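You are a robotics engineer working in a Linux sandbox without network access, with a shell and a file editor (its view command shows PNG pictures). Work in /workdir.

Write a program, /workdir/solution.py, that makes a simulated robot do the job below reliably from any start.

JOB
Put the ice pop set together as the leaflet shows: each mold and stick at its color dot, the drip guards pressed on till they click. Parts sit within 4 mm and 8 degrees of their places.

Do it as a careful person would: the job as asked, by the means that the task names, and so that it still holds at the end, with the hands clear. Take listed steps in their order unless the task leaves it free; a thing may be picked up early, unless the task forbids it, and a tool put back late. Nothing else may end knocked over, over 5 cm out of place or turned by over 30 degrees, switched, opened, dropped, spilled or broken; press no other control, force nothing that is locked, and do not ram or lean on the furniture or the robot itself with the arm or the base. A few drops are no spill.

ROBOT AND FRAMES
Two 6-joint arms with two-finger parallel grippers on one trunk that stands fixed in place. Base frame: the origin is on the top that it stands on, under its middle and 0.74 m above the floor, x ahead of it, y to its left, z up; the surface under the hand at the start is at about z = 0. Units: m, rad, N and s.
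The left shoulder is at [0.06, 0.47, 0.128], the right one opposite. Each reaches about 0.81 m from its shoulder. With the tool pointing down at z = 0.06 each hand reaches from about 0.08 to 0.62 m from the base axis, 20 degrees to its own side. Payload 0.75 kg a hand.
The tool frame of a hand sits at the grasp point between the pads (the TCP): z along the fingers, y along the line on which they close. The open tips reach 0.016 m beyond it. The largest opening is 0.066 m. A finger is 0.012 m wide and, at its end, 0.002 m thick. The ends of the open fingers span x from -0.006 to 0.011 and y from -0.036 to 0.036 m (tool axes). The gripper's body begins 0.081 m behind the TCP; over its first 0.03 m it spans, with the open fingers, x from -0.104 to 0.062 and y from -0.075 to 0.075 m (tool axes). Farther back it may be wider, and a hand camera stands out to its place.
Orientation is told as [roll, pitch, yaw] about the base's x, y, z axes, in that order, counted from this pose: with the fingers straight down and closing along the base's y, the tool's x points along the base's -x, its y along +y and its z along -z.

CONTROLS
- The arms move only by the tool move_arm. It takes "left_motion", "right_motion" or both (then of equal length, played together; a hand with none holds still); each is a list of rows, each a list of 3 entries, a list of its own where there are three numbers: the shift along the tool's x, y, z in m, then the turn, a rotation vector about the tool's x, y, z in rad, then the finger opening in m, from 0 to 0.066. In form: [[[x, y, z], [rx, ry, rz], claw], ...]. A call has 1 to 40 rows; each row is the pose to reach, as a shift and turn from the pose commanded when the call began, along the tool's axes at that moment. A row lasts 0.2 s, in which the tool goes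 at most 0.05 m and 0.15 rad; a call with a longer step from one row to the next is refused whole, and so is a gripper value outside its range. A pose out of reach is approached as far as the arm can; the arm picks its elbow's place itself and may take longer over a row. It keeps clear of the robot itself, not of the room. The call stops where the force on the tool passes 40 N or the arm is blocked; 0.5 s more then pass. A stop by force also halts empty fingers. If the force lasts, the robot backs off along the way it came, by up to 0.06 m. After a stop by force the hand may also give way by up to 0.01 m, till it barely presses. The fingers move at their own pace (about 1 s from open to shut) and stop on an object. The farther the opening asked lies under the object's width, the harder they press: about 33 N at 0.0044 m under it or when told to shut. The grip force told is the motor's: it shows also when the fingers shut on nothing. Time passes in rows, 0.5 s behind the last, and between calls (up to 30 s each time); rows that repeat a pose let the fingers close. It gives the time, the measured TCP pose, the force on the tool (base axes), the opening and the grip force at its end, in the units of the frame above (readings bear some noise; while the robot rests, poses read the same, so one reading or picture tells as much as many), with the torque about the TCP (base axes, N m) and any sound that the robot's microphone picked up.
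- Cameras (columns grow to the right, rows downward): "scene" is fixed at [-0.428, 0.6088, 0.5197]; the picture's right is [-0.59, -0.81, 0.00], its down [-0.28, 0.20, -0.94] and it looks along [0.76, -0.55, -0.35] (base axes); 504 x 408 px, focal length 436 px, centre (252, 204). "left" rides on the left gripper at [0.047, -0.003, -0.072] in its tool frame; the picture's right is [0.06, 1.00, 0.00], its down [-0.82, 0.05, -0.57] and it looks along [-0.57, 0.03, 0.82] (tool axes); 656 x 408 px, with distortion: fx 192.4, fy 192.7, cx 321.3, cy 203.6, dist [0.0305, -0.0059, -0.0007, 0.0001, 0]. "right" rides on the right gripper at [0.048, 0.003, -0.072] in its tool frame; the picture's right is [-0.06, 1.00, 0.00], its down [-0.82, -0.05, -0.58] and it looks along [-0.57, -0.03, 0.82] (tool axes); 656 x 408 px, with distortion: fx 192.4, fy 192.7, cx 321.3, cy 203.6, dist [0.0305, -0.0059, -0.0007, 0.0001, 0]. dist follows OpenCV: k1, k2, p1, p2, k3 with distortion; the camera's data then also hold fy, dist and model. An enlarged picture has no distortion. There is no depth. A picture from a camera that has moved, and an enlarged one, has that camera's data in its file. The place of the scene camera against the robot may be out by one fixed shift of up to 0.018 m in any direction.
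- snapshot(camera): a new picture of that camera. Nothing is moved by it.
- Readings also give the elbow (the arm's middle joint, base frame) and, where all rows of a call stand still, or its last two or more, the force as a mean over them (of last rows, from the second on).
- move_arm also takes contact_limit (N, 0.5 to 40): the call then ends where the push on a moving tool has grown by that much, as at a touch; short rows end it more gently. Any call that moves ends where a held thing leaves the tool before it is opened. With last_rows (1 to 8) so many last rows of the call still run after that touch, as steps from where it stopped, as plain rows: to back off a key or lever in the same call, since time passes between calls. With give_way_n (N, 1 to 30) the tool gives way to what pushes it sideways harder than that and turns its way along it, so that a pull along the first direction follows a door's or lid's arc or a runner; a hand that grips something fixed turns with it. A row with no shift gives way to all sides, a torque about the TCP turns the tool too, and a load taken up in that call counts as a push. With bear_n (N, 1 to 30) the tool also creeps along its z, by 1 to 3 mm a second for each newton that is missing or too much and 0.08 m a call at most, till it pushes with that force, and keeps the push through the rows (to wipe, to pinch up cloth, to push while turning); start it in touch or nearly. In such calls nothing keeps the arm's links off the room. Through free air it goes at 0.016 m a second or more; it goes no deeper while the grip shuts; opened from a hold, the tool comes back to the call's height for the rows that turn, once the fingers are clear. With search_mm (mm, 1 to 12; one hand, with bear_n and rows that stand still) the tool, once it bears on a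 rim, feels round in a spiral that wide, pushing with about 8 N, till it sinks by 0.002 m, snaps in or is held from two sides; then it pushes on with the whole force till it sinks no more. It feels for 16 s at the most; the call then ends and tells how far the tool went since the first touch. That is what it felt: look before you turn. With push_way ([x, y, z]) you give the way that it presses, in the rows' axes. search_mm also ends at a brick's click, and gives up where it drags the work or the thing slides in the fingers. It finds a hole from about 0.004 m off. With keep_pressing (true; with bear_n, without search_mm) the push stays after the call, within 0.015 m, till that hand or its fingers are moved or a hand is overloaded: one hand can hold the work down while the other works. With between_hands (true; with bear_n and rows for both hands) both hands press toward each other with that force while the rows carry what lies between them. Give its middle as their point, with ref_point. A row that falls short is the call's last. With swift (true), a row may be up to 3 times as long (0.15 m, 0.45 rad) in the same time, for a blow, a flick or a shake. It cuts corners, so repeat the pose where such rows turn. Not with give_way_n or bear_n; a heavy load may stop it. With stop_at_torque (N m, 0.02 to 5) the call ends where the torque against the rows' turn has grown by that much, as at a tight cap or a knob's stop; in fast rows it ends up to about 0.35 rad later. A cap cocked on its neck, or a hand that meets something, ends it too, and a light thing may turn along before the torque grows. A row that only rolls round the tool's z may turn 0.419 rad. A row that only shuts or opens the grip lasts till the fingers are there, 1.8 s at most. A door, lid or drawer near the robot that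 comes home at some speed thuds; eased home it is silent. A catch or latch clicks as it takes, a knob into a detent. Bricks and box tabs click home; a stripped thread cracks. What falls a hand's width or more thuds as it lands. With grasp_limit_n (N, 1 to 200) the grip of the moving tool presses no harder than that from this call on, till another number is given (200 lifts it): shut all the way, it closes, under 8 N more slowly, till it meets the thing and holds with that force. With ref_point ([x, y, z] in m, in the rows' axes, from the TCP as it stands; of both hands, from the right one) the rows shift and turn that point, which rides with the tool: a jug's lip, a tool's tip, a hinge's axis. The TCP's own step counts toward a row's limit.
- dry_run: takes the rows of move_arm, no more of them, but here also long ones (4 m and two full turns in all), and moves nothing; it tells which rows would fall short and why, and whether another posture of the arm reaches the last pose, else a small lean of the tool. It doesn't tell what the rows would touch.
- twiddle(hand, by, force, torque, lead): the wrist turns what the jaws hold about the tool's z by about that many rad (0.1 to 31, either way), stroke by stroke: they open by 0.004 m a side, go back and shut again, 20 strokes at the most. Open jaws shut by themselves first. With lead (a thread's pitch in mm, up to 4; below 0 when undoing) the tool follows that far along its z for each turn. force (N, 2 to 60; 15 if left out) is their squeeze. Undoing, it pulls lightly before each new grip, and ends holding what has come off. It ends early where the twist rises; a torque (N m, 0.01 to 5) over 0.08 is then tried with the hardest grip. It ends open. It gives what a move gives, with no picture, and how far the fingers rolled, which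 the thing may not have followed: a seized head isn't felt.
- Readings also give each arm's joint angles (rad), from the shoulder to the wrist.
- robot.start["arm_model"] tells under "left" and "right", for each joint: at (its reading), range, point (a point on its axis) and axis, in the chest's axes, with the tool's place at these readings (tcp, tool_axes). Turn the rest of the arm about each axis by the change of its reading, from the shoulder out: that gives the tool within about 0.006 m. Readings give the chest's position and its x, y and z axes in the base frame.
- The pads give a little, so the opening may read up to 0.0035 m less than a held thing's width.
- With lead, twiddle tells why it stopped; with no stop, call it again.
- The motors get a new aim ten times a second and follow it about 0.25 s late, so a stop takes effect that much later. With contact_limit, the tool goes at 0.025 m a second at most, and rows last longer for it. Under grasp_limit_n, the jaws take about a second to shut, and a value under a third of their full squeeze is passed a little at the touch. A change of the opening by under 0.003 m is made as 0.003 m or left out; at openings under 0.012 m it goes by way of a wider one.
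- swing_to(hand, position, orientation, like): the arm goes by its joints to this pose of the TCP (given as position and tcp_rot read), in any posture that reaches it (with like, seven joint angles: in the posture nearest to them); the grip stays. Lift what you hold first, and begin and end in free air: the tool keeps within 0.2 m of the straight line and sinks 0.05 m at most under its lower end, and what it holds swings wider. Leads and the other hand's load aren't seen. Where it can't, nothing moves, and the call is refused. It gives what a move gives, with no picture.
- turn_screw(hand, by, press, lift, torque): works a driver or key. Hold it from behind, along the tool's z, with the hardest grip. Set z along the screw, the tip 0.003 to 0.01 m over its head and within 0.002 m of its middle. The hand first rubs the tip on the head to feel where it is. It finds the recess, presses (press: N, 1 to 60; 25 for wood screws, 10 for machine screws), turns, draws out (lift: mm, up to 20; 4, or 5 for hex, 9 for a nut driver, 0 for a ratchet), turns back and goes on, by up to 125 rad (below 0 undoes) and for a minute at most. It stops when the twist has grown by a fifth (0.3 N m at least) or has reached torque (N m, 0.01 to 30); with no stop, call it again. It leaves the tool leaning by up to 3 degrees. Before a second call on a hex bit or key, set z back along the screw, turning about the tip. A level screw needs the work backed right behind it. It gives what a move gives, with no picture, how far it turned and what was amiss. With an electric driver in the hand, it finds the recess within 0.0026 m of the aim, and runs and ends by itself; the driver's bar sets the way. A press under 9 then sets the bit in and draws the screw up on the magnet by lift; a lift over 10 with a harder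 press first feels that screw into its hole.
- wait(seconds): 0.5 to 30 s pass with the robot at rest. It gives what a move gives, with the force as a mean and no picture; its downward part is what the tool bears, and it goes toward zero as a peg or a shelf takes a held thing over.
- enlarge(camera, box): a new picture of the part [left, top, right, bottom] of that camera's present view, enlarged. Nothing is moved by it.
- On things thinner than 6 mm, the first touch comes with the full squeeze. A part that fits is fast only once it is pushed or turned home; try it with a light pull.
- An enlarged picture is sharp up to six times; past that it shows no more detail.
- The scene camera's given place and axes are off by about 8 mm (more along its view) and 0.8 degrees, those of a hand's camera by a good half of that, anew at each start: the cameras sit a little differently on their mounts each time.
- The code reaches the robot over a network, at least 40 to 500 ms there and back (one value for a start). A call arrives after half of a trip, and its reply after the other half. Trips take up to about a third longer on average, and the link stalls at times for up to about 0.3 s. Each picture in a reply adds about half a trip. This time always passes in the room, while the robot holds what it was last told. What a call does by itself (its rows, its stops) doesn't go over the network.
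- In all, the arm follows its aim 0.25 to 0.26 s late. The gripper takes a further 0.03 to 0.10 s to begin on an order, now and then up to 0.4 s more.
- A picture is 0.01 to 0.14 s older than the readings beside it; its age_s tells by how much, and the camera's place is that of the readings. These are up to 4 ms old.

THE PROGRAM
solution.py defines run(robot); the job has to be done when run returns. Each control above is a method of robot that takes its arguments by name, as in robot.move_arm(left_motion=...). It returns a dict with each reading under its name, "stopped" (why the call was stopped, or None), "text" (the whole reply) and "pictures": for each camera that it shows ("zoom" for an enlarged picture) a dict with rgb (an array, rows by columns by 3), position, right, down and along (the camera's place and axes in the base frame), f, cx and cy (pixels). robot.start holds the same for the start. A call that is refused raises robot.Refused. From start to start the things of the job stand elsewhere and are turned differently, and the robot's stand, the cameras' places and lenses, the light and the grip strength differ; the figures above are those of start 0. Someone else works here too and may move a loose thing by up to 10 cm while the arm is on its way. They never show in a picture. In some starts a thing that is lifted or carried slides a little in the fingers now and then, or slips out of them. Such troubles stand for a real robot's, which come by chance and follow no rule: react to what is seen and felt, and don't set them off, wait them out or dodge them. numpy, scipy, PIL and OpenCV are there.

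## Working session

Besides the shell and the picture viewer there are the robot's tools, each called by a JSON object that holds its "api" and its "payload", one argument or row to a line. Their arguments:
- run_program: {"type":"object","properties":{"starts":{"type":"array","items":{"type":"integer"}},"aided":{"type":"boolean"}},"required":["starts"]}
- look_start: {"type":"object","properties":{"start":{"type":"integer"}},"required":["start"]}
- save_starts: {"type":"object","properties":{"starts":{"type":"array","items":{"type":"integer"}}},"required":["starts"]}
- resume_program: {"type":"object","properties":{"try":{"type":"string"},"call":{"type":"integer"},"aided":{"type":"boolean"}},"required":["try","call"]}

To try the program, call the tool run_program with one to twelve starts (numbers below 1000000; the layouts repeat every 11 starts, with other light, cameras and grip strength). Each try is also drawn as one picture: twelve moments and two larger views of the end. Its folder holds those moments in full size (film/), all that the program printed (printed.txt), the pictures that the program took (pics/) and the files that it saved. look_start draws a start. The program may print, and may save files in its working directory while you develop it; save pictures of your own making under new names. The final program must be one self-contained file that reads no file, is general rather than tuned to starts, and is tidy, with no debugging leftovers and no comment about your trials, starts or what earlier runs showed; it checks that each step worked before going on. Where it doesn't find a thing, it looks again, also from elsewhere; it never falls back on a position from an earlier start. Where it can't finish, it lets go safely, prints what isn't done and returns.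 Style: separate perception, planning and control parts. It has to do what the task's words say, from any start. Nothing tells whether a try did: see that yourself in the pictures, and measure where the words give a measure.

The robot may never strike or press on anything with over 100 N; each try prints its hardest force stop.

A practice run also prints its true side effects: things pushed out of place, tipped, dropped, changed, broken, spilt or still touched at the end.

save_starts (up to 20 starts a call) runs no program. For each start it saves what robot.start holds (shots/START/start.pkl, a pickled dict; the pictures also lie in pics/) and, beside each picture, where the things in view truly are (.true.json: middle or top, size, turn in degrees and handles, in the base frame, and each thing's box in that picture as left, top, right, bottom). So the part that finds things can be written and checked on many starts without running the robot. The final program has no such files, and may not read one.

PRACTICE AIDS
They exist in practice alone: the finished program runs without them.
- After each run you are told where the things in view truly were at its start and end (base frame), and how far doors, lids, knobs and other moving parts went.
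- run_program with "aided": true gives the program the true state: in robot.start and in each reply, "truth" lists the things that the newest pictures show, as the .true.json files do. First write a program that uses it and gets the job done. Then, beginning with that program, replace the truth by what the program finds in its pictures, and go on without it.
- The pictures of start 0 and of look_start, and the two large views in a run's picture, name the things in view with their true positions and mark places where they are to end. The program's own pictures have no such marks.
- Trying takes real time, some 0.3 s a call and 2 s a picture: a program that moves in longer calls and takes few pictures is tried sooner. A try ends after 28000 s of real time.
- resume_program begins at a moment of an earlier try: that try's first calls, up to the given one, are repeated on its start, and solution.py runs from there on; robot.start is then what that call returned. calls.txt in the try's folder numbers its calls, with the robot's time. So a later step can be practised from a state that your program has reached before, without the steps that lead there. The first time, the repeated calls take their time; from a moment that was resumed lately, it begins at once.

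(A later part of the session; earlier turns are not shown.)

```bash
cd /workdir; cat src/h_control.py; cat src/a_geometry.py
```

```text
# ---------------------------------------------------------------------------------------------------------------------
# Control
# ---------------------------------------------------------------------------------------------------------------------


class Trouble(Exception):
    """A step did not work out."""


class NoWay(Trouble):
    """An arm cannot get to a posture."""


class Play:
    """Learns how far each joint's aim has to lead the joint, against its sag and against its friction.

    A joint's lead is: a local bias + a constant + sag * load + heading * (friction + growth * |load|).
    """

    def __init__(self, side):
        self.side = side
        self.terms = np.zeros((6, 5))
        self.terms[:, 1:] = 1e-3 * np.array([(0, 0, 2.7, 0), (-3, -3.4, 9, 1.4), (-4, 0, 5.5, 0),
                                             (0, -13, 1.5, 0), (0, -2, 2, 0), (0, 0, 3, 0)])
        spread = np.array([[1, 2, 0, 1, 0], [3, 5, 1, 4, 0.6], [2, 5, 1, 3, 0.6],
                           [1, 2, 2, 1, 0], [2, 3, 2, 2, 0], [1, 2, 0, 2, 0]]) * 1e-3
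        self.doubt = spread[:, :, None] ** 2 * np.eye(5)
        self.noise = np.array([0.7, 1.5, 1.5, 1, 1.5, 1]) * 1e-3

    def factors(self, joints, heading):
        load = gravity_load(self.side, joints)
        return np.stack(np.broadcast_arrays(1.0, 1.0, load, heading, heading * np.abs(load)), -1)

    def lead(self, joints, heading):
        return (self.factors(joints, heading) * self.terms).sum(-1)

    def learn(self, joints, heading, miss, travel):
        """Takes in by how much the joints missed their goal at the end of a move."""
        fading = np.exp(-travel / 0.5)
        self.terms[:, 0] *= fading
        self.doubt[:, 0, :] *= fading
        self.doubt[:, :, 0] *= fading
        self.doubt[:, 0, 0] += self.noise ** 2 * (2 * (1 - fading ** 2) + 0.3)
        factors = self.factors(joints, heading)
        for joint in np.flatnonzero(heading):
            link = self.doubt[joint] @ factors[joint]
            expected = factors[joint] @ link + self.noise[joint] ** 2
            gain = link / max(expected, miss[joint] ** 2 / 6)
            self.terms[joint] += gain * miss[joint]
            self.doubt[joint] -= np.outer(gain, link)


class Link:
    """The calls to the robot and its newest readings."""

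    def __init__(self, robot):
        self.robot, self.readings = robot, robot.start

    def call(self, name, **arguments):
        reply = getattr(self.robot, name)(**arguments)
        if "left_position" in reply:
            self.readings = reply
        return reply


class Arm:
    """Moves one arm by its joint angles as they read."""
    STIFFNESS = np.array([300, 400, 300, 80, 90, 50])

    def __init__(self, link, side):
        self.link, self.side, self.play = link, side, Play(side)
        mount = invert(self.read_pose()) @ camera_pose(link.readings["pictures"][side])
        self.calibration = Calibration(side, mount, Palette())
        self.opening, self.aim, self.heading, self.snaps = WIDEST, None, np.zeros(6), 0
        self.record = Record()

    def read(self, name):
        return np.array(self.link.readings[f"{self.side}_{name}"])

    def read_pose(self):
        return make_pose(Rotation.from_euler("xyz", self.read("tcp_rot")).as_matrix(), self.read("position")) @ POINTING_DOWN

    def joints(self):
        """The joint readings, which are rounded, refined by the reading of the tool's pose."""
        joints = self.read("joint angles")[[0, 1, 3, 4, 5, 6]] * JOINT_SIGNS[self.side]
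        read, tool, weights = self.read_pose(), tool_pose(self.side, joints), np.array([5, 5, 5, 1, 1, 1])
        motion = jacobian(self.side, joints) * weights[:, None]
        miss = np.r_[read[:3, 3] - tool[:3, 3], to_twist(read @ invert(tool))[3:]] * weights
        return joints + np.linalg.solve(motion.T @ motion + np.eye(6), motion.T @ miss)

    def tool(self):
        return self.calibration.tool(self.joints())

    def anchor(self):
        """Sets the commanded pose, from which all rows count, to a known one that holds the arm where it is."""
        joints = self.joints()
        self.aim, self.heading = tool_pose(self.side, joints + self.play.lead(joints, 0)), np.zeros(6)
        angles = Rotation.from_matrix((self.aim @ POINTING_DOWN)[:3, :3]).as_euler("xyz")
        try:
            self.link.call("swing_to", hand=self.side, position=self.aim[:3, 3].tolist(), orientation=angles.tolist(),
                           like=self.read("joint angles").tolist())
        except self.link.robot.Refused:
            self.aim = self.read_pose()

    def send(self, aims):
        """Plays a row for each of these joint aims."""
        if self.aim is None:
            self.anchor()
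        poses = [self.aim]
        for pose in tool_pose(self.side, aims):
            distance, angle = apart(poses[-1], pose)
            count = 1 + int(max(distance / 0.047, angle / 0.14))
            poses.extend(blend(poses[-1], pose, np.arange(1, count + 1) / count))
        for first in range(1, len(poses), 40):
            twists = to_twist(invert(self.aim) @ np.array(poses[first:first + 40]))
            rows = [[twist[:3].tolist(), twist[3:].tolist(), self.opening] for twist in twists]
            reply = self.link.call("move_arm", **{f"{self.side}_motion": rows})
            self.aim = self.aim @ from_twist(twists[-1])
            self.snaps += any(sound in str(reply.get("heard")) for sound in ("snap", "click"))
            if reply["stopped"] or "short by" in reply["text"]:
                self.aim = None
                raise Trouble(f"the {self.side} arm stopped: {reply['stopped'] or 'out of reach'}")

    def follow(self, path, step=0.035, free=True, onward=False):
        """Follows joint angles, about a step a row, to a halt.

        In free air it learns from how it ends. If it is to go onward, the aims stay against the joints' friction.
        """
        start = self.joints()
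        path = np.vstack([start, path])
        tools = tool_pose(self.side, path)
        distance, angle = apart(tools[:-1], tools[1:])
        progress = np.concatenate([[0], np.cumsum(np.maximum(distance / step, angle / min(0.125, 6 * step)) + 1e-9)])
        pace = np.cumsum([0.6] + [1] * int(progress[-1]) + [0.5, 0.15])
        goals = np.stack([np.interp(pace / pace[-1] * progress[-1], progress, angles) for angles in path.T], -1)
        goals, here, headings = np.vstack([goals] + 2 * [goals[-1]]), start, [self.heading]
        for goal in goals:
            moves = np.abs(goal - here) > 4e-4
            headings.append(np.where(moves, np.sign(goal - here), headings[-1]))
            here = np.where(moves, goal, here)
        aims = goals + self.play.lead(goals, np.array(headings[1:]))
        try:
            self.send(aims if onward else np.vstack([aims, goals[-1] + self.play.lead(goals[-1], 0)]))
        except Trouble:
            self.record.barred.append(goals[min(np.argmin(length(goals - self.joints())) + 2, len(goals) - 1)])
            raise
        self.heading = headings[-1] * onward
        if free:
            self.play.learn(goals[-1], headings[-1], goals[-1] - self.joints(), length(goals[-1] - start))

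    def glide(self, tool, step=0.008, free=True, onward=True):
        """Takes the tool straight to a pose."""
        distance, angle = apart(self.tool(), tool)
        path = self.calibration.joints(blend(self.tool(), tool, np.linspace(0, 1, 2 + int(max(distance / 0.005, angle / 0.03)))))
        if joint_room(path).min() < -0.02 or np.abs(np.diff(path, axis=0)).max() > 0.3:
            raise Trouble(f"the {self.side} arm cannot reach that far")
        self.follow(path[1:], step, free, onward)

    def line_up(self, tool, point):
        """Takes the tool down to just over a pose, till a point of its frame is well in line."""
        for gap in (HOVER, 0.01, 0.007, 0.005, 0.0038, 0.0028):
            self.glide(shift(z=gap) @ tool)
            if gap < 0.006 and length((place_points(self.tool(), point[None]) - place_points(tool, point[None]))[0, :2]) < 0.45 * MM:
                break

    def lower(self, tool, depth):
        """Takes the tool down the last stretch to a pose; it must not lag behind."""
        for height in sorted({max(depth - 0.005, 0), max(depth - 0.015, 0), 0}, reverse=True):
            self.glide(shift(z=height) @ tool, step=0.004, free=False)
            if self.tool()[Z, 3] - tool[Z, 3] - height > 0.003:
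                raise Trouble("the part does not go in")

    def press(self, most):
        """Presses the fingertips straight down, harder and harder, till something snaps; tells whether it did."""
        joints, snaps = self.joints(), self.snaps
        tips = (tool_pose(self.side, joints) @ TIPS)[:3, 3]
        leverage, aim = jacobian(self.side, joints, tips)[:3].T, joints + self.play.lead(joints, self.heading)
        push = np.zeros(3)
        while self.snaps == snaps and self.read("wrist_force")[Z] < most and push[Z] > -2 * most:
            drift = (tool_pose(self.side, self.joints()) @ TIPS)[:3, 3] - tips
            push -= (*np.clip(500 * drift[:2], -2, 2), np.clip(0.4 * (most - self.read("wrist_force")[Z]), 1.5, 8))
            self.send(np.array([aim + leverage @ push / self.STIFFNESS] * 2))
        return self.snaps > snaps

    def grip(self, opening):
        self.opening = float(opening)
        self.link.call("move_arm", **{f"{self.side}_motion": [[[0, 0, 0], [0, 0, 0], self.opening]]})

    def look(self, box=NEAR_BOX):
        reply = self.link.call("enlarge", camera=self.side, box=list(box))
        return View(reply["pictures"]["zoom"], self.calibration, self.joints(), float(self.read("opening")))


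class Arms:
    """Both arms: one is out at a time, while the other waits at its home."""

    def __init__(self, robot):
        link = Link(robot)
        self.by_side = {side: Arm(link, side) for side in SIDES}
        self.scene, self.carried = Scene(), None
        self.planner = Planner(self.scene, {arm.side: arm.calibration for arm in self}, {arm.side: arm.record for arm in self})

    def __iter__(self):
        return iter(self.by_side.values())

    def other(self, arm):
        return next(other for other in self if other is not arm)

    def holds(self, arm):
        return self.carried is not None and self.carried.side == arm.side

    def move(self, arm, joints, opening=WIDEST):
        """Takes an arm to a posture, clear of everything; empty fingers open as told."""
        if self.holds(arm):
            part = self.carried.part
            load = Part(part.shape, part.colour, invert(self.carried.grasp)).spheres()
            spheres = np.vstack([hand_spheres(self.carried.width), load])
        else:
            spheres, arm.opening = hand_spheres(opening), opening
        around = self.planner.surroundings(arm.side, other_joints=self.other(arm).joints())
        path = around.route(arm.joints(), joints, spheres) if joint_room(joints) > 0 else None
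        if path is None:
            arm.record.unreached.append(joints)
            raise NoWay(f"the {arm.side} arm has no free way")
        arm.follow(path)

    def park(self, arm):
        if np.abs(arm.joints() - self.planner.homes[arm.side]).max() > 0.1:
            self.move(arm, self.planner.homes[arm.side])

    def go(self, arm, joints, opening=WIDEST):
        self.park(self.other(arm))
        self.move(arm, joints, opening)

    def go_to_any(self, arm, postures):
        """Takes an arm to the first of these postures that it can get to; tells whether there was one."""
        for _ in range(4):
            if len(postures):
                try:
                    self.go(arm, postures[0])
                    return True
                except NoWay:
                    postures = postures[np.abs(postures - postures[0])[:, :3].max(1) > 0.4]
        return False
"""Puts the ice pop set together: molds into the stand, drip guards pressed on, sticks through the guards.

The file runs from the general to the particular: geometry, models, perception, planning, control, and the job.
Poses are 4 x 4 matrices in the base frame; most functions take stacks of them as well.
"""
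import itertools
from copy import copy
from dataclasses import dataclass, field, replace

import cv2
import numpy as np
from scipy import ndimage
from scipy.spatial import ConvexHull
from scipy.spatial.transform import Rotation

# ---------------------------------------------------------------------------------------------------------------------
# Geometry
# ---------------------------------------------------------------------------------------------------------------------

X, Y, Z = 0, 1, 2
MM = 0.001
DEG = np.pi / 180


def make_pose(rotation, position):
    rotation, position = np.asarray(rotation, float), np.asarray(position, float)
    pose = np.zeros(np.broadcast_shapes(rotation.shape[:-2], position.shape[:-1]) + (4, 4))
    pose[..., :3, :3], pose[..., :3, 3], pose[..., 3, 3] = rotation, position, 1
    return pose


def shift(x=0.0, y=0.0, z=0.0):
    return make_pose(np.eye(3), np.stack(np.broadcast_arrays(x, y, z), -1))


def turn(axis, angle):
    i, j = (axis + 1) % 3, (axis + 2) % 3
    pose = np.zeros(np.shape(angle) + (4, 4))
    pose[..., axis, axis] = pose[..., 3, 3] = 1
    pose[..., i, i] = pose[..., j, j] = np.cos(angle)
    pose[..., j, i], pose[..., i, j] = np.sin(angle), -np.sin(angle)
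    return pose


def invert(pose):
    back = np.swapaxes(pose[..., :3, :3], -1, -2)
    return make_pose(back, -(back @ pose[..., :3, 3:])[..., 0])


def place_points(pose, points):
    return points @ np.swapaxes(pose[..., :3, :3], -1, -2) + pose[..., None, :3, 3]


def from_twist(twist):
    """The pose of a shift (first three numbers) and a rotation vector (last three)."""
    twist = np.asarray(twist, float)
    rotation = Rotation.from_rotvec(twist[..., 3:].reshape(-1, 3)).as_matrix()
    return make_pose(rotation.reshape(twist.shape[:-1] + (3, 3)), twist[..., :3])


def to_twist(pose):
    vector = Rotation.from_matrix(pose[..., :3, :3].reshape(-1, 3, 3)).as_rotvec()
    return np.concatenate([pose[..., :3, 3], vector.reshape(pose.shape[:-2] + (3,))], -1)


def blend(start, end, shares):
    """Poses on the straight way from one pose to another."""
    twist = to_twist(invert(start) @ end)
    return start[..., None, :, :] @ from_twist(np.asarray(shares)[:, None] * twist[..., None, :])


def length(vectors):
    return np.linalg.norm(vectors, axis=-1)


def unit(vectors):
    return vectors / (length(vectors)[..., None] + 1e-12)


def apart(first, second):
    """Distance and angle between two poses."""
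    twist = to_twist(invert(first) @ second)
    return length(twist[..., :3]), length(twist[..., 3:])


def heading_of(pose):
    return np.arctan2(pose[..., Y, X], pose[..., X, X])


def levelled(pose, height):
    return shift(pose[X, 3], pose[Y, 3], height) @ turn(Z, heading_of(pose))


def combinations(*axes):
    """Flat arrays that run through every combination of the given values."""
    return [values.ravel() for values in np.meshgrid(*axes, indexing="ij")]


def rounded_outline(half_x, half_y, radius, z, facets=4):
    """Corners of a rounded rectangle, counterclockwise."""
    corners = []
    for quarter, (sx, sy) in enumerate([(1, 1), (-1, 1), (-1, -1), (1, -1)]):
        for angle in (quarter + np.linspace(0, 1, facets + 1)) * np.pi / 2:
            corners.append([sx * (half_x - radius) + radius * np.cos(angle),
                            sy * (half_y - radius) + radius * np.sin(angle), z])
    return np.array(corners)


@dataclass
class Block:
    """An obstacle: a box whose edges along its z are rounded."""
    pose: np.ndarray
    half: tuple
    radius: float = 0.0

    def distance(self, points):
        beyond = np.abs((points - self.pose[:3, 3]) @ self.pose[:3, :3]) - self.half
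        x, y, z = beyond[:, X] + self.radius, beyond[:, Y] + self.radius, beyond[:, Z]
        side = np.hypot(np.maximum(x, 0), np.maximum(y, 0)) + np.minimum(np.maximum(x, y), 0) - self.radius
        return np.hypot(np.maximum(side, 0), np.maximum(z, 0)) + np.minimum(np.maximum(side, z), 0)

    @staticmethod
    def rod(start, end, radius):
        start, end = np.asarray(start, float), np.asarray(end, float)
        rotation = Rotation.align_vectors([end - start], [[0, 0, 1]])[0].as_matrix()
        return Block(make_pose(rotation, (start + end) / 2), (radius, radius, length(end - start) / 2), radius)
```

```bash
cd /workdir; cat src/d_perception.py
```

```text
# ---------------------------------------------------------------------------------------------------------------------
# Perception
# ---------------------------------------------------------------------------------------------------------------------

NEAR_BOX, WIDE_BOX = (130, 0, 526, 246), (60, 0, 596, 333)
UNSEEN, DARK, OTHER, TABLE, WOOD, WHITE, RED, ORANGE, GREEN, BLUE = range(10)
UNDECIDED = 0.58
VIEW_PLAY = 0.5 * MM
TINTS = {RED: (1.3, -0.05), ORANGE: (0.55, -0.85), GREEN: (-0.55, -0.7), BLUE: (-0.55, 0.45)}
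COLOUR_NAMES = {RED: "red", ORANGE: "orange", GREEN: "green", BLUE: "blue"}


def tints(rgb, blur=1.0):
    """For each pixel the logarithms of red over green and of blue over green, and of the brightest of the three."""
    logs = np.log(cv2.GaussianBlur(rgb, (0, 0), blur).astype(np.float32) + 8)
    return logs[..., ::2] - logs[..., 1:2], logs.max(-1)


class Palette:
    """The tint of the table in one camera, as its views show it, and that of white things, which follows from it."""
    USUAL_TABLE = (-0.085, -0.075)
    BETWEEN_ARMS = np.stack(combinations(np.arange(-0.05, 0.45, 0.005), np.arange(-0.5, 0.5, 0.005), [0.0]), -1)

    def __init__(self, views=()):
        samples = [[self.USUAL_TABLE] * 20]
        for view in views:
            row, column, shown = view.locate(self.BETWEEN_ARMS)
            samples.append(tints(view.rgb)[0][row[shown], column[shown]])
        red, blue = np.vstack(samples).T
        greenish, steps = (red + blue < -0.06) & (np.abs(red - blue) < 0.25), np.arange(-0.5, 0.5, 0.01)
        counts = cv2.GaussianBlur(np.histogram2d(red[greenish], blue[greenish], bins=steps)[0], (0, 0), 2.5)
        self.table = steps[list(np.unravel_index(counts.argmax(), counts.shape))] + 0.005
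        self.white = (self.table[0] - self.table[1] + 0.03) * np.array([0.5, -0.5])

    def labels(self, rgb):
        tint, light = tints(rgb)
        red, blue = np.moveaxis(tint - np.float32(self.white), -1, 0)
        smooth = cv2.blur(tint, (3, 3))
        # Lamps and shadows shift a tint between warm and cool, but hardly between green and magenta.
        metric = np.array([[1 / 0.2, 1 / 0.07], [-1 / 0.2, 1 / 0.07]], np.float32)
        from_table, from_white = [length((smooth - np.float32(centre)) @ metric) for centre in (self.table, self.white)]
        greenish = (from_table < from_white) & (from_table < 2.6)
        beige = (smooth - np.float32(self.table)) @ np.float32([1, -1]) > 0.18
        reddest_wood = 0.57 - 0.31 * np.exp(np.minimum(light - 5.55, 0) / 0.45)
        rules = {DARK: light < np.log(np.where(red > 0.3, 50, 36)), RED: (red > 0.35) & (blue > 0.1 - 0.68 * red),
                 GREEN: (red < -0.2) & (blue < -0.3), BLUE: (red < 0.05) & (blue > np.maximum(0.18, red + 0.43)),
                 ORANGE: (red > reddest_wood) & (blue < -0.4 * red), WOOD: (red > 0.06) & (blue < -0.22) & (red - blue > 0.34),
                 TABLE: greenish & ~beige, WHITE: ~greenish & (from_white < 2.4)}
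        return np.select(list(rules.values()), list(rules), OTHER).astype(np.uint8)

    def purity(self, rgb, colour):
        """How much of a colour these pixels have: about 1 on a part of that colour, about 0 on grey."""
        logs, usual = np.log(rgb + np.float32(8)), np.array(TINTS[colour])
        return (logs[..., ::2] - logs[..., 1:2] - self.white) @ usual / (usual @ usual)


def camera_pose(picture):
    axes = Rotation.from_matrix(np.column_stack([picture["right"], picture["down"], picture["along"]]))
    return make_pose(axes.as_matrix(), picture["position"])


class View:
    """An enlarged, hence undistorted, picture of a hand's camera."""

    def __init__(self, picture, calibration, joints, opening):
        self.rgb, self.calibration, self.joints, self.opening = picture["rgb"], calibration, joints, opening
        self.focal, self.centre = picture["f"], np.array([picture["cx"], picture["cy"]]) - 0.5
        self.row_stress = 0.0  # how much more the edges along the picture's rows count
        self.update()

    def update(self, finger_margin=1.5 * MM):
        """Takes the camera's place, and where the fingers hide the scene, from the present calibration."""
        self.camera = self.calibration.camera(self.joints)
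        self.labels = self.calibration.palette.labels(self.rgb)
        self.mask([finger_corners(self.opening, sign) for sign in (-1, 1)], finger_margin)

    def mask(self, fingers, margin):
        self.free = np.ones(self.rgb.shape[:2], np.uint8)
        for corners in [box_surface(HAND_BOXES[0], 1.0), *fingers]:
            seen = place_points(invert(self.calibration.eye), corners)
            seen = (seen[:, None] + margin * np.array([(1, 1, 0), (1, -1, 0), (-1, 1, 0), (-1, -1, 0)])).reshape(-1, 3)
            cv2.fillConvexPoly(self.free, cv2.convexHull(self.pixels(seen).round().astype(np.int32)), 0)
        self.free[:3], self.free[-3:], self.free[:, :3], self.free[:, -3:] = 0, 0, 0, 0

    def between_fingers(self):
        """The same view for a held part, of which the fingers hide nothing, and whose slides show across the rows."""
        view = copy(self)
        view.row_stress = 1.0
        view.mask([], 0.0)
        return view

    def pixels(self, seen):
        """Where points in the camera's frame fall in the picture."""
        return self.focal * seen[..., :2] / np.maximum(seen[..., 2:], 0.004) + self.centre

    def locate(self, points):
        """Row and column of points of the base frame, and whether the picture shows that place."""
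        back = invert(self.camera)
        x, y, z = (back[:3, :3] @ points.reshape(-1, 3).T + back[:3, 3:]).astype(np.float32).reshape(3, *points.shape[:-1])
        scale = np.float32(self.focal) / np.maximum(z, 0.004)
        row = np.clip(y * scale + np.float32(self.centre[Y] + 0.5), 0, self.free.shape[0] - 1).astype(np.int32)
        column = np.clip(x * scale + np.float32(self.centre[X] + 0.5), 0, self.free.shape[1] - 1).astype(np.int32)
        return row, column, (self.free[row, column] > 0) & (z > 0.02)

    def profiles(self, pixels, normals, offsets):
        """The picture's colours across edges, smoothed along them."""
        along = normals[:, None, ::-1] * (1, -1)
        across = pixels[:, None] + offsets[..., None] * normals[:, None]
        return sum(cv2.remap(self.rgb, (across + step * along).astype(np.float32), None, cv2.INTER_LINEAR,
                             borderMode=cv2.BORDER_REPLICATE).astype(np.float32) for step in (-1.5, -0.5, 0.5, 1.5)) / 4


@dataclass
class Fit:
    pose: np.ndarray
    quality: float = 0.0  # the share of the expected edges that were found; middling where few are expected
    support: float = 0.0  # their number
    information: np.ndarray = None  # how firmly they fix the pose
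    filled: float = 0.0  # how well the part's colour fills it
    agreement: float = 0.0  # that, less how far the colour runs on round it
    covered: float = 0.0  # how much of the patch of that colour it covers

    @property
    def score(self):
        return self.quality + 0.5 * (self.agreement + self.covered)


@dataclass
class Edges:
    """Expected edges: how they move (pixels) with the pose and with the view, and the strength at offsets across each."""
    motion: np.ndarray
    offsets: np.ndarray
    strength: np.ndarray
    fitting: np.ndarray  # how well the colour inside suits the part
    weights: np.ndarray
    scale: np.ndarray


def hidden(eye, points, parts):
    """Which of the points lie behind one of the parts."""
    behind = np.zeros(len(points), bool)
    for part in parts:
        back = invert(part.pose)
        behind |= part.shape.hides(place_points(back, eye[None])[0], place_points(back, points))
    return behind


def in_holder(shape, pose):
    return shape is STICK and pose[Z, Z] > 0.9 and pose[Z, 3] < 0.075


def measure_edges(view, shape, colour, pose, frame, reach, hiders):
    to_camera = invert(view.camera) @ pose
    indices, outline = shape.edges_seen(invert(to_camera)[:3, 3])
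    points = place_points(pose, shape.points[indices])
    shown = view.locate(points)[2] & ((points[:, Z] > 2 * STICK_HOLDER_HALF[Z] + 0.004) | (not in_holder(shape, pose)))
    shown[shown] = ~hidden(view.camera[:3, 3], points[shown], hiders)
    if shown.sum() < 4:
        return None
    indices, outline, points = indices[shown], outline[shown], points[shown]
    seen = place_points(to_camera, shape.points[indices])
    pixels, scale = view.pixels(seen), view.focal / seen[:, Z]
    along = (view.pixels(seen + 1e-4 * shape.directions[indices] @ to_camera[:3, :3].T) - pixels) / 1e-4
    normals = unit(along)[:, ::-1] * (1, -1)
    outward = view.pixels(seen + 1e-4 * (shape.first + shape.second)[indices] @ to_camera[:3, :3].T) - pixels
    normals[(normals * outward).sum(1) < 0] *= -1
    offsets = np.linspace(-1, 1, 41) * np.maximum(reach * scale, 4.0)[:, None]
    half_step = np.maximum(0.8, 0.5 * (offsets[:, 1:2] - offsets[:, :1]))
    outer, inner = view.profiles(pixels, normals, offsets + half_step), view.profiles(pixels, normals, offsets - half_step)
    change, fitting = np.log((outer + 20) / (inner + 20)), np.ones_like(offsets)
    if colour in TINTS:
        inside, outside = [view.calibration.palette.purity(side[outline], colour) for side in (inner, outer)]
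        fitting[outline] = np.clip(0.5 + 8 * (inside - outside), 0.15, 1)
    light = change.mean(-1)
    strength = np.hypot(light, 1.5 * length(change - light[..., None]))
    push = np.column_stack([normals, -(normals * seen[:, :2]).sum(1) / seen[:, Z]]) * scale[:, None]
    push = push @ (invert(view.camera) @ frame)[:3, :3]
    motion = np.hstack([push, np.cross(place_points(invert(frame), points), push), normals * scale[:, None]])
    weights = shape.lengths[indices] * length(along) / scale / (2.5 * MM)
    weights *= 1 + view.row_stress * normals[:, Y] ** 2
    return Edges(motion, offsets, strength, fitting, weights * np.where(outline | (shape.kinds[indices] == MARK), 1, 0.3), scale)


def edge_peaks(edges):
    """Places and merits (0 to 1) of the strength's peaks across each edge."""
    before, at, after = edges.strength[:, :-2], edges.strength[:, 1:-1], edges.strength[:, 2:]
    step = edges.offsets[:, 1:2] - edges.offsets[:, :1]
    places = edges.offsets[:, 1:-1] + step * np.clip(0.5 * (before - after) / np.minimum(before - 2 * at + after, -1e-6), -1, 1)
    merits = np.clip((at - 0.025) / 0.1, 0, 1) * (at / (at.max(1, keepdims=True) + 1e-6)) ** 0.3
    return places, merits * edges.fitting[:, 1:-1] * ((at > before) & (at >= after))


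def search_twist(edges, spread, random):
    """Samples its way to the twist that lays the most edges on peaks; for starts too rough to refine."""
    merits = np.pad(edge_peaks(edges)[1], ((0, 0), (1, 1)))
    motion = edges.motion[:, :6] / (edges.offsets[:, 1:2] - edges.offsets[:, :1])
    mean, covariance, rows = np.zeros(6), np.diag(np.square(spread)), np.arange(len(motion))
    for width in (5, 3.5, 2.5, 1.8, 1.3, 1):
        nearness = np.exp(-0.5 * ((np.arange(41)[:, None] - np.arange(41)) / width) ** 2)
        reward = np.pad((merits[:, :, None] * nearness).max(1), ((0, 0), (1, 1)), constant_values=0.1)
        samples = random.multivariate_normal(mean, covariance, 400, method="eigh")
        columns = np.clip(samples @ motion.T + 21.5, 0, 42).astype(int)
        scores = reward[rows, columns] @ edges.weights / edges.weights.sum() - 0.004 * np.square(samples / spread).sum(1)
        best = samples[np.argsort(-scores)[:30]]
        mean, covariance = best.mean(0), 1.3 * np.cov(best.T) + 0.1 * covariance
    return mean


def fit_edges(shape, colour, pose, views, spread, frame, reach, hiders):
    """Lays a shape on the edges in the views. It may shift and turn by about `spread` along the axes of `frame`.

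    Several views need not agree exactly: each may also shift a little in its own plane.
    """
    frame = shift(*pose[:3, 3]) if frame is None else frame
    spread = np.r_[spread, np.full(2 * len(views), VIEW_PLAY if len(views) > 1 else 1e-6)]
    start, state, random = invert(frame) @ pose, np.zeros(len(spread)), np.random.default_rng(0)
    reaches = [reach * 0.5 ** step for step in range(6) if reach * 0.5 ** step > 2 * MM] + [2 * MM, 1 * MM]
    for stage, reach in enumerate(reaches):
        moved, found = frame @ from_twist(state[:6]), []
        for index, (view, play) in enumerate(zip(views, state[6:].reshape(-1, 2))):
            edges = measure_edges(view, shape, colour, shift(*view.camera[:3, :2] @ play) @ moved @ start,
                                  make_pose(frame[:3, :3], moved[:3, 3]), reach, hiders)
            if edges is not None:
                edges.motion = np.hstack([edges.motion[:, :6], np.kron(np.eye(len(views))[index], edges.motion[:, 6:])])
                found.append(vars(edges).values())
        if not found:
            return Fit(pose, UNDECIDED)
        edges, before = Edges(*map(np.concatenate, zip(*found))), state
        if stage == 0 and reach > 3 * MM:
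            state = np.r_[search_twist(edges, spread[:6], random), state[6:]]
        places, merits = edge_peaks(edges)
        finest = np.hypot(0.45, 0.15 * MM * edges.scale)
        for share in (0.2, 0.14, 0.1, 0.1, 0, 0, 0) if stage == len(reaches) - 1 else (0.2, 0.15, 0.1, 0.1):
            width = np.maximum(share * reach * edges.scale, finest)
            misses = places - (edges.motion @ (state - before))[:, None]
            likely = merits * np.exp(-0.5 * (misses / width[:, None]) ** 2)
            trust = edges.weights / (likely.sum(1) + 0.1) / width ** 2
            information = 0.25 * (edges.motion.T * trust * likely.sum(1)) @ edges.motion
            pull = 0.25 * edges.motion.T @ (trust * (likely * misses).sum(1)) - state / spread ** 2
            state = state + np.linalg.solve(information + np.diag(spread ** -2.0), pull)
    hits = np.minimum(3 * merits, 1) * np.exp(-0.5 * (misses / (1.5 * finest[:, None])) ** 4)
    support = hits.max(1) @ edges.weights
    return Fit(frame @ from_twist(state[:6]) @ start, (support + 6 * UNDECIDED) / (edges.weights.sum() + 6), support,
               information[:6, :6])


def labels_at(view, labels, points):
    row, column, shown = view.locate(points)
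    return labels[row, column] * shown


def covered_by(view, pose, pieces):
    """The pixels that convex pieces in this pose cover."""
    covered = np.zeros_like(view.labels)
    for corners in pieces:
        seen = place_points(invert(view.camera) @ pose, corners)
        if seen[:, Z].min() > 0.01:
            outline = cv2.convexHull(view.pixels(seen).round().astype(np.int32))
            cv2.fillConvexPoly(covered, outline, 1)
            cv2.polylines(covered, [outline], True, 1, 3)
    return covered > 0


def unexplained(view, known, colour=None):
    """The view's labels without what the known parts cover; the given colour stays where they have another."""
    labels = view.labels.copy()
    for part in known:
        labels[covered_by(view, part.pose, part.shape.pieces) & ((labels != colour) | (part.colour == colour))] = UNSEEN
        if part.shape is STAND:
            labels[covered_by(view, part.pose, DOTS)] = UNSEEN
    return labels


class Finder:
    """Looks for a part of one shape and colour: first where the colour agrees in all views, then by its edges."""

    def __init__(self, shape, colour, views, known=()):
        self.shape, self.colour, self.views, self.known = shape, colour, views, known
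        self.labels = [unexplained(view, known, colour) for view in views]
        self.around = rounded_outline(shape.half[X] + 0.012, shape.half[Y] + 0.012, 0.012, 0, 2)
        self.weights = np.array([0, 0.1, 0.7, 1, 1, 1] + [0.5] * 4, np.float32)
        self.weights[colour] = 1
        self.patches = []

    def share(self, points, doubt=0.3, hope=0.0):
        """The share of each row of points that has the colour, over all views and a fraction of one that is assumed."""
        count = np.full(points.shape[:-2], points.shape[-2])
        hits, total = hope * count, (hope + doubt) * count
        for view, labels in zip(self.views, self.labels):
            found = labels_at(view, labels, points)
            hits, total = hits + (found == self.colour).sum(-1), total + self.weights[found].sum(-1)
        return hits / total

    def agreement(self, poses, count=None):
        """How well the colour fills the part in these poses and ends round it."""
        halo = 0.7 if self.colour == WHITE else 0.2
        return self.share(place_points(poses, self.shape.filling[:count])) - halo * self.share(place_points(poses, self.around))

    def sample_patches(self, spot):
        """Samples, in each view, the rays of the patch of the colour that lies most nearly on a spot."""
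        steps = np.linspace(-1, 1, 81) * (length(self.shape.half) + 0.012)
        plane = np.stack(np.meshgrid(steps, steps, [0.0]), -1)[:, :, 0]
        off_centre, random, self.patches = length(plane) / steps[-1], np.random.default_rng(0), []
        for view, labels in zip(self.views, self.labels):
            eye = view.camera[:3, 3]
            points = spot + plane @ Rotation.align_vectors([spot - eye], [[0, 0, 1]])[0].as_matrix().T
            coloured = (labels_at(view, labels, points) == self.colour) & (off_centre < 1)
            patches, count = ndimage.label(coloured)
            if count:
                sizes = np.bincount(patches.ravel(), np.exp(-4 * off_centre.ravel() ** 2))[1:]
                chosen = points[np.isin(patches, 1 + np.flatnonzero(sizes > 0.3 * sizes.max()))]
                self.patches.append((eye, random.permutation(chosen)[:300] - eye))

    def coverage(self, poses, count=None):
        """The share of the patches that the part covers in these poses."""
        back = invert(poses.reshape(-1, 4, 4))
        met = [self.shape.met_by(place_points(back, eye[None])[:, 0], rays[:count] @ np.swapaxes(back[:, :3, :3], 1, 2))
               for eye, rays in self.patches]
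        return (np.hstack(met).mean(1) if met else np.ones(len(back))).reshape(poses.shape[:-2])

    def clashes(self, poses):
        """Whether the part, in these poses, takes up room that a known part has."""
        points = place_points(poses, self.shape.filling[:16])
        inside = np.zeros(points.shape[:-1], bool)
        for part in self.known:
            near = length(poses[..., :3, 3] - part.pose[:3, 3]) < length(part.shape.half)
            if self.shape is not STICK or part.shape is STICK or not part.fixed:
                for block in part.blocks():
                    inside[near] |= block.distance(points[near].reshape(-1, 3)).reshape(-1, 16) < 0
        return inside.mean(-1) > 0.55

    def guesses(self, supports, count, yaw_step):
        """Poses at rest on these points that agree with the colour, the best first."""
        random, poses = np.random.default_rng(0), []
        for axis, angle in RESTS[self.shape]:
            rest = self.shape.resting(turn(axis, angle * DEG))
            middle = place_points(rest, self.shape.filling).mean(0)
            centres = supports + (0, 0, middle[Z])
            centres = random.permutation(centres[self.share(centres[:, None]) > 0.4])[:count * 8 // len(RESTS[self.shape])]
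            yaws = np.arange(0, 360 if angle % 180 or self.shape is STAND else 180, yaw_step) * DEG
            poses.append((shift(*centres.T)[:, None] @ turn(Z, yaws) @ shift(*-middle) @ rest).reshape(-1, 4, 4))
        poses = np.concatenate(poses)
        scores = self.agreement(poses, 16)
        scores[scores > 0.35] *= ~self.clashes(poses[scores > 0.35])
        order = np.argsort(-scores)
        return poses[order[scores[order] > 0.35]]

    def spots(self, supports):
        """The places where such a part may lie, the likeliest first."""
        centres, spots = self.guesses(supports, 200, 30)[:, :3, 3], []
        while len(centres):
            spots.append(centres[0])
            centres = centres[length(centres[:, :2] - centres[0, :2]) > 0.7 * length(self.shape.half[:2]) + 0.015]
        return spots

    def polish(self, pose):
        """Samples its way to the nearby pose that agrees best with the colour."""
        spread = np.array([0.005, 0.005, 0.003, 0.1, 0.1, 0.15]) * (1, 1, *[self.shape is not STAND] * 3, 1) + 1e-6
        random, mean, width, frame = np.random.default_rng(0), np.zeros(6), spread, shift(*pose[:3, 3])
        for _ in range(5):
            twists = random.normal(mean, width, (120, 6))
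            poses = frame @ from_twist(twists) @ invert(frame) @ pose
            sunk = np.maximum(-place_points(poses, self.shape.filling)[..., Z].min(1), 0)
            scores = self.agreement(poses) + self.coverage(poses) - 0.003 * np.square(twists / spread).sum(1) - 10 * sunk
            best = twists[np.argsort(-scores)[:15]]
            mean, width = best.mean(0), 0.8 * best.std(0) + 0.3 * width
        return frame @ from_twist(mean) @ invert(frame) @ pose

    def fit(self, pose, spread=(0.004, 0.004, 0.004, 0.1, 0.1, 0.1), frame=None, reach=5 * MM):
        """Lays the part on its edges near a pose."""
        fit = fit_edges(self.shape, self.colour, pose, self.views, spread, frame, reach, self.known)
        fit.filled, fit.agreement = self.share(place_points(fit.pose, self.shape.filling), 0.01, 0.03), self.agreement(fit.pose)
        fit.covered = float(self.coverage(fit.pose))
        return fit

    def best_fit(self, pose, spread, frame=None):
        """The better of a fit that stays near a pose and one that looks farther."""
        return max((self.fit(pose, spread, frame, reach) for reach in (2 * MM, 5 * MM)), key=lambda fit: fit.quality)

    def identify(self, supports, spot):
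        """The best fit, in whatever way of lying, near a spot."""
        self.sample_patches(spot)
        near = length(supports[:, :2] - spot[:2]) < 0.02 + 0.2 * length(self.shape.half)
        poses, fits = self.guesses(supports[near], 150, 15)[:6000], [Fit(shift(*spot))]
        poses = poses[np.argsort(-self.agreement(poses, 16) - self.coverage(poses, 30))]
        while len(poses) and len(fits) < (5 if self.shape is STAND else 20):
            fits.append(self.fit(self.polish(poses[0])))
            alike = np.einsum("ji,nji->ni", poses[0, :3, :3], poses[:, :3, :3])
            poses = poses[(alike[:, Z] < 0.93) | ((alike[:, X] if self.shape is STAND else np.abs(alike[:, X])) < 0.9)]
        random = np.random.default_rng(0)
        middle, heights = shift(*self.shape.pieces[0].mean(0)), np.unique(supports[near, Z].round(3))

        def merit(fit):
            afloat = np.abs(place_points(fit.pose, self.shape.corners)[:, Z].min() - heights).min(initial=1)
            return fit.score + 0.1 * np.log(fit.support + 1) - np.clip(30 * afloat - 0.08, 0, 0.2)

        for attempt in range(24 if len(fits) > 1 and self.shape is not STAND else 0):
            fits.sort(key=merit, reverse=True)
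            over = middle @ turn(Y, np.pi * (attempt % 4 == 0)) @ invert(middle)
            fits.append(self.fit(fits[attempt % 3].pose @ over @ from_twist(random.normal(0, [0.002] * 3 + [0.12] * 3))))
        return max(fits, key=merit)


def sight_stand(view, guess):
    """The stand in a view whose camera may be some centimetres and degrees from where it is thought to be."""
    finder = Finder(STAND, WHITE, [view])
    fits = [finder.fit(guess @ turn(Z, flip), [0.008] * 3 + [0.04] * 3, view.camera, reach)
            for flip in (0, np.pi) for reach in (0.03, 0.015, 0.006)]
    best = max(fits, key=lambda fit: fit.quality).pose
    # The slots repeat, so that fit may be off by one or two of them.
    fits = [finder.fit(best @ shift(slots * SLOT_PITCH), [0.01] * 3 + [0.1] * 3, reach=(2 + abs(slots)) * MM) for slots in range(-2, 3)]
    return max(fits, key=lambda fit: fit.quality * fit.support)


def seek_stand(view, supports):
    """The stand anywhere on these points, in one view."""
    finder = Finder(STAND, WHITE, [view])
    fits = [sight_stand(view, finder.identify(supports, spot).pose) for spot in finder.spots(supports)[:2]]
    return max(fits, key=lambda fit: fit.quality, default=Fit(None))


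def refit(part, view, known):
    """A part that should be within some millimetres of its pose."""
    finder, flat = Finder(part.shape, part.colour, [view], known), part.shape.settled(part.pose)
    if part.fixed:
        return finder.best_fit(part.pose, (0.003, 0.003, 0.0005, 0.004, 0.004, 0.03))
    if flat is None or part.shape is STICK:
        return finder.best_fit(part.pose, (0.003, 0.003, 0.002, 0.04, 0.04, 0.05))
    return finder.best_fit(flat, (0.003, 0.003, 0.002, 1e-4, 1e-4, 0.05))


def follow_blade(view, stick, pads):
    """A held stick's pose, turned about its handle till it ends where its colour is seen to end; else None."""
    to_camera, flat = invert(view.camera), np.abs(pads[:3, Y] @ stick.pose[:3, :3]) < 0.7
    handle, blade = place_points(stick.pose, STICK.pieces[0] * flat), STICK.pieces[1] * flat
    rows = view.pixels(place_points(to_camera, handle))[:, Y]
    way = np.sign(view.pixels((to_camera @ stick.pose @ shift(z=-STICK.half[Z]))[:3, 3])[Y] - rows.mean())
    pivot = make_pose(pads[:3, :3], handle[np.argmax(way * rows)])
    poses = pivot @ turn(Y, np.arange(-45, 45, 0.15) * DEG) @ invert(pivot) @ stick.pose
    tips = blade[np.argmax(way * view.pixels(place_points(to_camera @ poses, blade))[..., Y] - 1e4 * (blade[:, Z] > 0), 1)]
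    line = view.pixels(place_points(to_camera @ poses, np.linspace(tips * (1, 1, 0) + (0, 0, 0.013), tips, 80, axis=1)))
    clear = (way * line[..., Y] > max(way * rows) + 3) & ((line > 0) & (line < np.array(view.free.shape[::-1]) - 1)).all(-1)
    column, row = np.moveaxis(np.where(clear[..., None], line.round(), 0).astype(int), -1, 0)
    coloured = view.calibration.palette.purity(cv2.GaussianBlur(view.rgb, (0, 0), 0.5)[row, column], stick.colour) > 0.25
    reaches = (np.where(coloured, 1, -2) * clear * length(np.gradient(line, axis=1))).sum(1)
    return poses[np.argmax(reaches)] if reaches.max() > 5 else None


def foot_shows(view, part, known):
    """Whether a view shows the lower end of a part."""
    eye, shape = view.camera[:3, 3], part.shape
    indices = shape.edges_seen(place_points(invert(part.pose), eye[None])[0])[0]
    foot = place_points(part.pose, shape.points[indices[shape.points[indices, Z] < 0.5 * MM - shape.half[Z]]])
    return bool((view.locate(foot)[2] & ~hidden(eye, foot, known)).any())


def lay_in_hand(finder, pose, pads, turned):
    """Lays a held part on its edges. Unless it has turned, its lean between the pads changes only if its foot shows."""
    view, part = finder.views[0], Part(finder.shape, finder.colour, pose)
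    foot = foot_shows(view, part, finder.known)
    lean = 0.08 if turned or part.shape is GUARD else 0.01 if foot and part.shape is MOLD else 1e-4
    fit = finder.best_fit(pose, (0.0015, 0.001, 0.0015, 0.015, lean, 0.015), pads)
    if part.shape is not STICK or not foot:
        return fit
    for _ in range(2):
        pose = follow_blade(view, replace(part, pose=fit.pose), pads)
        if pose is None:
            return Fit(fit.pose)
        tip = (pose @ shift(z=-STICK.half[Z]))[:3, 3]
        x, _, z = (tip - view.camera[:3, 3]) @ pads[:3, :3]
        along_ray = make_pose(pads[:3, :3], tip) @ turn(Y, np.arctan2(x, z))
        fit = finder.best_fit(pose, (0.0003, 0.0007, 0.001, 0.015, 0.02, 0.015), along_ray)
    return fit


def fit_in_hand(view, part, pads, known):
    """A held part. It can only have slid or turned between the pads, and is taken to have done no more than shows."""
    def merit(fit):
        return fit.quality + 0.15 * np.log(fit.support + 1) + 0.1 * fit.filled + 0.7 * fit.covered

    finder = Finder(part.shape, part.colour, [view.between_fingers()], known)
    if part.colour != WHITE:
        finder.sample_patches(pads[:3, 3])
    best, steps = lay_in_hand(finder, part.pose, pads, False), np.arange(-18, 19, 2) * MM
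    for turned in (False,) if part.shape is STICK else (False, True):
        if best.quality > 0.9 and best.covered > 0.99:
            break
        moves = np.column_stack(combinations(steps, steps, np.arange(-96, 97, 6) * DEG if turned else [0.0]))
        poses = pads @ shift(moves[:, 0], 0, moves[:, 1]) @ turn(Y, moves[:, 2]) @ invert(pads) @ part.pose
        scores = finder.share(place_points(poses, part.shape.filling)) + finder.coverage(poses, 60)
        order, fits = np.argsort(5 * length(moves * (1, 1, 0.005)) - scores), []
        while len(order) and len(fits) < 10:
            fits.append(lay_in_hand(finder, poses[order[0]], pads, turned))
            order = order[length((moves[order] - moves[order[0]]) * (1, 1, 0.03)) > 0.0045]
        if max(map(merit, fits)) > merit(best) + 0.08 + 0.06 * turned:
            best = max(fits, key=merit)
    return best
```

```bash
cd /workdir; cat dev/trace_hooks.py | head -120; sed -n 60,110p runs/025_start0/trace.txt | cut -c1-200
```

```text
def install(S,clock):
    import numpy as np, time
    G=S if isinstance(S,dict) else vars(S)
    def wrap(owner,name,text):
        old=owner[name] if isinstance(owner,dict) else getattr(owner,name)
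        def new(*a,**k):
            t=time.time(); r=old(*a,**k); m=text(r,*a,**k)
            if m: print('%4.0f'%clock()+(' #%d'%(len(G['REC'].log)-1) if 'REC' in G else ''),m,'(%.1fs)'%(time.time()-t) if time.time()-t>1.5 and name not in('calibrate','map_table','lower','press') else '',flush=True)
            return r
        if isinstance(owner,dict): owner[name]=new
        else: setattr(owner,name,new)
    mm=lambda v:' '.join('%.0f'%(1000*x) for x in v); mm1=lambda v:' '.join('%.1f'%(1000*x) for x in v)
    tilt=lambda p:np.degrees(np.arccos(np.clip(p[2,2],-1,1)))
    fq=lambda f:'q%.2f f%.2f a%.2f%s n%.0f'%(f.quality,f.filled,f.agreement,' c%.2f'%f.covered if f.covered else '',f.support)
    d=G['describe']
    wrap(G['Scout'],'map_table',lambda r,s:'mapped %d views'%len(s.views))
    wrap(G['Finder'],'identify',lambda r,s,sup,spot:'identify %s at %s: %s tilt %.0f %s views %d'%(d(s.shape,s.colour),mm(spot),mm(r.pose[:3,3]),tilt(r.pose),fq(r),len(s.views)))
    wrap(G,'sight_stand',lambda r,*a,**k:'  stand '+fq(r))
    wrap(G,'calibrate',lambda r,c,s:len(s)%7==0 and '  misfits '+' '.join('%.1f'%x.misfit for x in s))
    wrap(G['Planner'],'next_transfer',lambda r,s,shape:r and 'plan %s slot %d %s w%.0f grasp-tilt %.0f cost %.1f %s'%(d(shape,r.part.colour),r.slot,r.side,r.width*1000,180-tilt(r.grasp),r.cost,'via '+mm(r.rest.pose[:3,3]) if r.rest else ''))
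    def change(a,b): t=G['to_twist'](G['invert'](a)@b); return mm1(t[:3])+' deg '+' '.join('%.1f'%x for x in np.degrees(t[3:]))
    wrap(G,'fit_in_hand',lambda r,v,p,*a:'  in hand %s d %s'%(fq(r),change(p.pose,r.pose)))
    wrap(G,'refit',lambda r,p,*a,**k:'  refit %s %s d %s'%(d(p.shape,p.colour),fq(r),change(p.pose,r.pose)))
    wrap(G['Arm'],'press',lambda r,s,m:'  press %s %s force %s'%(s.side,r,s.read('wrist_force')))
    wrap(G['Arm'],'grip',lambda r,s,o:None)
    def pack(p): return (p.shape.name,p.colour,p.pose.copy(),p.slot)
    def vpack(v): c=v.calibration; return dict(call=v.call,side=c.side,joints=v.joints,opening=v.opening,errors=c.errors.copy(),table=c.palette.table,white=c.palette.white)
    def note(kind,r,views,part,known,**k):
        if 'REC' in G: G['REC'].notes.append(dict(kind=kind,pose=r.pose,q=r.quality,views=[vpack(v) for v in views],part=part,known=[pack(p) for p in known],call=len(G['REC'].log)-1,**k))
    wrap(G['Arm'],'look',lambda r,*a,**k:setattr(r,'call',len(G['REC'].log)-1 if 'REC' in G else 0))
    wrap(G,'fit_in_hand',lambda r,v,p,pads,known,*a,**k:note('hand',r,[v],pack(p),known,pads=pads))
    wrap(G,'refit',lambda r,p,v,known,*a,**k:note('refit',r,[v],pack(p),known))
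    wrap(G['Finder'],'identify',lambda r,s,sup,spot:note('identify',r,s.views,(s.shape.name,s.colour,G['shift'](*spot),None),s.known,sup=sup[G['length'](sup[:,:2]-spot[:2])<.08]))
 295 #102   refit orange mold q0.81 f0.78 a0.45 c1.00 n102 d -0.7 -0.8 -0.8 deg -0.7 0.7 -0.1 
 310 #110   in hand q0.91 f0.69 a0.40 c1.00 n171 d 0.1 -0.1 -0.0 deg 0.1 0.0 -0.6 
 310 #110   refit stand q0.95 f0.96 a0.62 c1.00 n308 d -0.0 -0.1 -0.1 deg -0.1 -0.1 0.0 
 320 #117   in hand q0.90 f0.62 a0.36 c1.00 n168 d -0.0 -0.0 -0.2 deg 0.1 0.0 0.3 
 320 #117   refit stand q0.93 f0.96 a0.62 c1.00 n261 d 0.0 0.0 -0.2 deg 0.0 -0.1 0.1 
 325 #120   in hand q0.89 f0.94 a0.48 c0.99 n167 d 0.0 -0.1 0.1 deg -0.1 -0.0 -0.1 
 329 #123   refit stand q0.95 f0.95 a0.67 c1.00 n381 d 0.1 -0.0 -0.0 deg -0.1 -0.1 -0.1 
 329 #123   refit orange mold q0.92 f0.91 a0.62 c1.00 n115 d 0.2 0.2 0.4 deg 0.0 -0.1 -0.0 
 329 #123 plan green mold slot 2 left w28 grasp-tilt 0 cost 0.1  
 341 #126   refit green mold q0.84 f0.76 a0.45 c1.00 n101 d -0.2 -1.2 1.0 deg -1.0 0.1 0.2 
 359 #134   in hand q0.91 f0.89 a0.58 c1.00 n150 d -0.0 -0.0 -1.5 deg -0.3 0.2 -0.1 
 359 #134   refit stand q0.93 f0.94 a0.62 c1.00 n292 d -0.2 0.1 0.0 deg 0.0 -0.0 -0.0 
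 366 #139   in hand q0.85 f0.84 a0.55 c1.00 n140 d 0.0 -0.1 0.1 deg -0.1 -0.0 -0.1 
 366 #139   refit stand q0.94 f0.97 a0.54 c1.00 n192 d 0.0 -0.0 0.2 deg 0.1 -0.0 0.0 
 371 #142   in hand q0.85 f0.97 a0.60 c1.00 n126 d -0.1 0.0 -0.1 deg -0.0 0.0 0.2 
 375 #145   refit stand q0.94 f0.95 a0.60 c1.00 n254 d 0.4 -0.1 -0.0 deg 0.0 -0.0 -0.1 
 375 #145   refit green mold q0.94 f0.92 a0.60 c1.00 n112 d 0.4 0.5 0.5 deg 0.3 0.1 -0.1 
 375 #145 plan blue mold slot 3 left w28 grasp-tilt 0 cost 0.1  
 380 #147   refit blue mold q0.85 f0.85 a0.48 c1.00 n101 d -1.3 -1.7 0.0 deg -1.4 1.1 -0.2 
 395 #155   in hand q0.87 f0.79 a0.43 c1.00 n144 d -0.1 0.4 0.1 deg 0.4 0.1 -0.2 (1.7s)
 395 #155   refit stand q0.85 f0.94 a0.53 c1.00 n165 d -0.1 0.1 0.4 deg -0.2 0.1 0.0 
 406 #162   in hand q0.82 f0.78 a0.41 c1.00 n135 d 0.0 0.0 -0.1 deg 0.1 0.0 0.1 (1.8s)
 406 #162   refit stand q0.83 f0.92 a0.49 c1.00 n168 d 0.2 0.1 0.0 deg -0.1 -0.2 -0.1 
 411 #165   in hand q0.86 f0.93 a0.43 c1.00 n127 d -0.0 -0.0 -0.1 deg -0.0 -0.0 0.1 
 416 #168   refit stand q0.89 f0.95 a0.56 c1.00 n212 d -0.8 0.1 0.2 deg -0.1 -0.0 0.0 
 416 #168   refit blue mold q0.82 f0.87 a0.52 c1.00 n98 d -0.6 -0.8 0.6 deg -0.3 -0.1 0.2 
 416 #168 plan red mold slot 0 left w50 grasp-tilt 65 cost 3.6 via 340 -5 44 
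 424 #170   refit red mold q0.95 f0.96 a0.71 c1.00 n93 d -1.1 -0.1 0.3 deg 0.1 -1.2 -1.1 
 441 #178   in hand q0.92 f0.97 a0.67 c1.00 n93 d 0.5 0.0 -0.4 deg 0.1 0.0 0.1 
 451 #185   in hand q0.91 f0.97 a0.66 c1.00 n92 d -0.1 -0.0 -0.0 deg -0.1 0.0 0.1 
 453 #187   in hand q0.88 f0.97 a0.64 c1.00 n89 d -0.1 -0.1 -0.0 deg 0.1 -0.0 -0.0 
 458 #190   refit red mold q0.93 f0.99 a0.73 c1.00 n91 d -0.2 -0.3 -0.4 deg -0.1 0.1 -1.2 
 458 #190 plan red mold slot 0 right w28 grasp-tilt 0 cost 0.1  
 469 #193   refit red mold q0.79 f0.77 a0.43 c1.00 n95 d -0.4 0.5 -1.0 deg -0.0 0.0 0.5 
 483 #201   in hand q0.88 f0.92 a0.60 c0.98 n131 d -0.3 -0.5 0.6 deg -0.3 0.4 0.3 
 483 #201   refit stand q0.91 f0.90 a0.52 c1.00 n222 d -0.1 -0.2 -0.1 deg 0.0 -0.0 0.0 
 492 #207   in hand q0.82 f0.92 a0.60 c0.97 n123 d 0.0 -0.0 -0.2 deg -0.1 0.2 0.1 
 492 #207   refit stand q0.92 f0.96 a0.43 c1.00 n134 d -0.0 -0.1 0.1 deg 0.0 -0.1 -0.0 
 498 #210   in hand q0.86 f0.98 a0.62 c0.99 n112 d -0.6 0.8 -0.3 deg 0.0 0.9 0.4 (2.3s)
 502 #213   refit stand q0.94 f0.94 a0.48 c1.00 n176 d -0.1 0.0 0.2 deg -0.1 -0.1 0.0 
 502 #213   refit red mold q0.85 f0.96 a0.67 c1.00 n105 d 1.0 0.0 0.0 deg 0.1 0.2 -0.8 
 502 #213 plan drip guard slot 2 right w36 grasp-tilt 0 cost 0.5  (11.9s)
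 515 #215   refit drip guard q0.92 f0.95 a0.73 c1.00 n189 d -0.2 -0.1 -0.3 deg -0.0 0.2 0.1 
 532 #223   in hand q0.93 f0.85 a0.49 c1.00 n250 d -0.1 -0.1 -0.5 deg -0.4 0.3 0.2 
 532 #223   refit stand q0.91 f0.97 a0.54 c1.00 n253 d -0.1 -0.0 -0.1 deg -0.0 0.0 -0.1 
 532 #223   refit green mold q0.90 f0.72 a0.33 c1.00 n71 d -0.2 -0.3 0.2 deg -0.0 -0.0 -0.1 
 543 #230   in hand q0.92 f0.96 a0.43 c1.00 n249 d -0.0 0.0 0.0 deg -0.0 0.0 -0.0 
 543 #230   refit stand q0.91 f0.97 a0.51 c1.00 n162 d 0.1 0.1 -0.1 deg 0.0 -0.0 -0.0 
 543 #230   refit green mold q0.82 f0.86 a0.28 c1.00 n16 d -0.2 -0.4 0.0 deg -0.0 0.0 -0.1 
 546 #233   in hand q0.91 f0.89 a0.44 c1.00 n245 d 0.0 -0.0 0.0 deg -0.0 0.0 -0.0 
 550 #236   refit stand q0.91 f0.97 a0.55 c1.00 n221 d 0.0 -0.1 0.1 deg -0.0 0.1 0.0 
```

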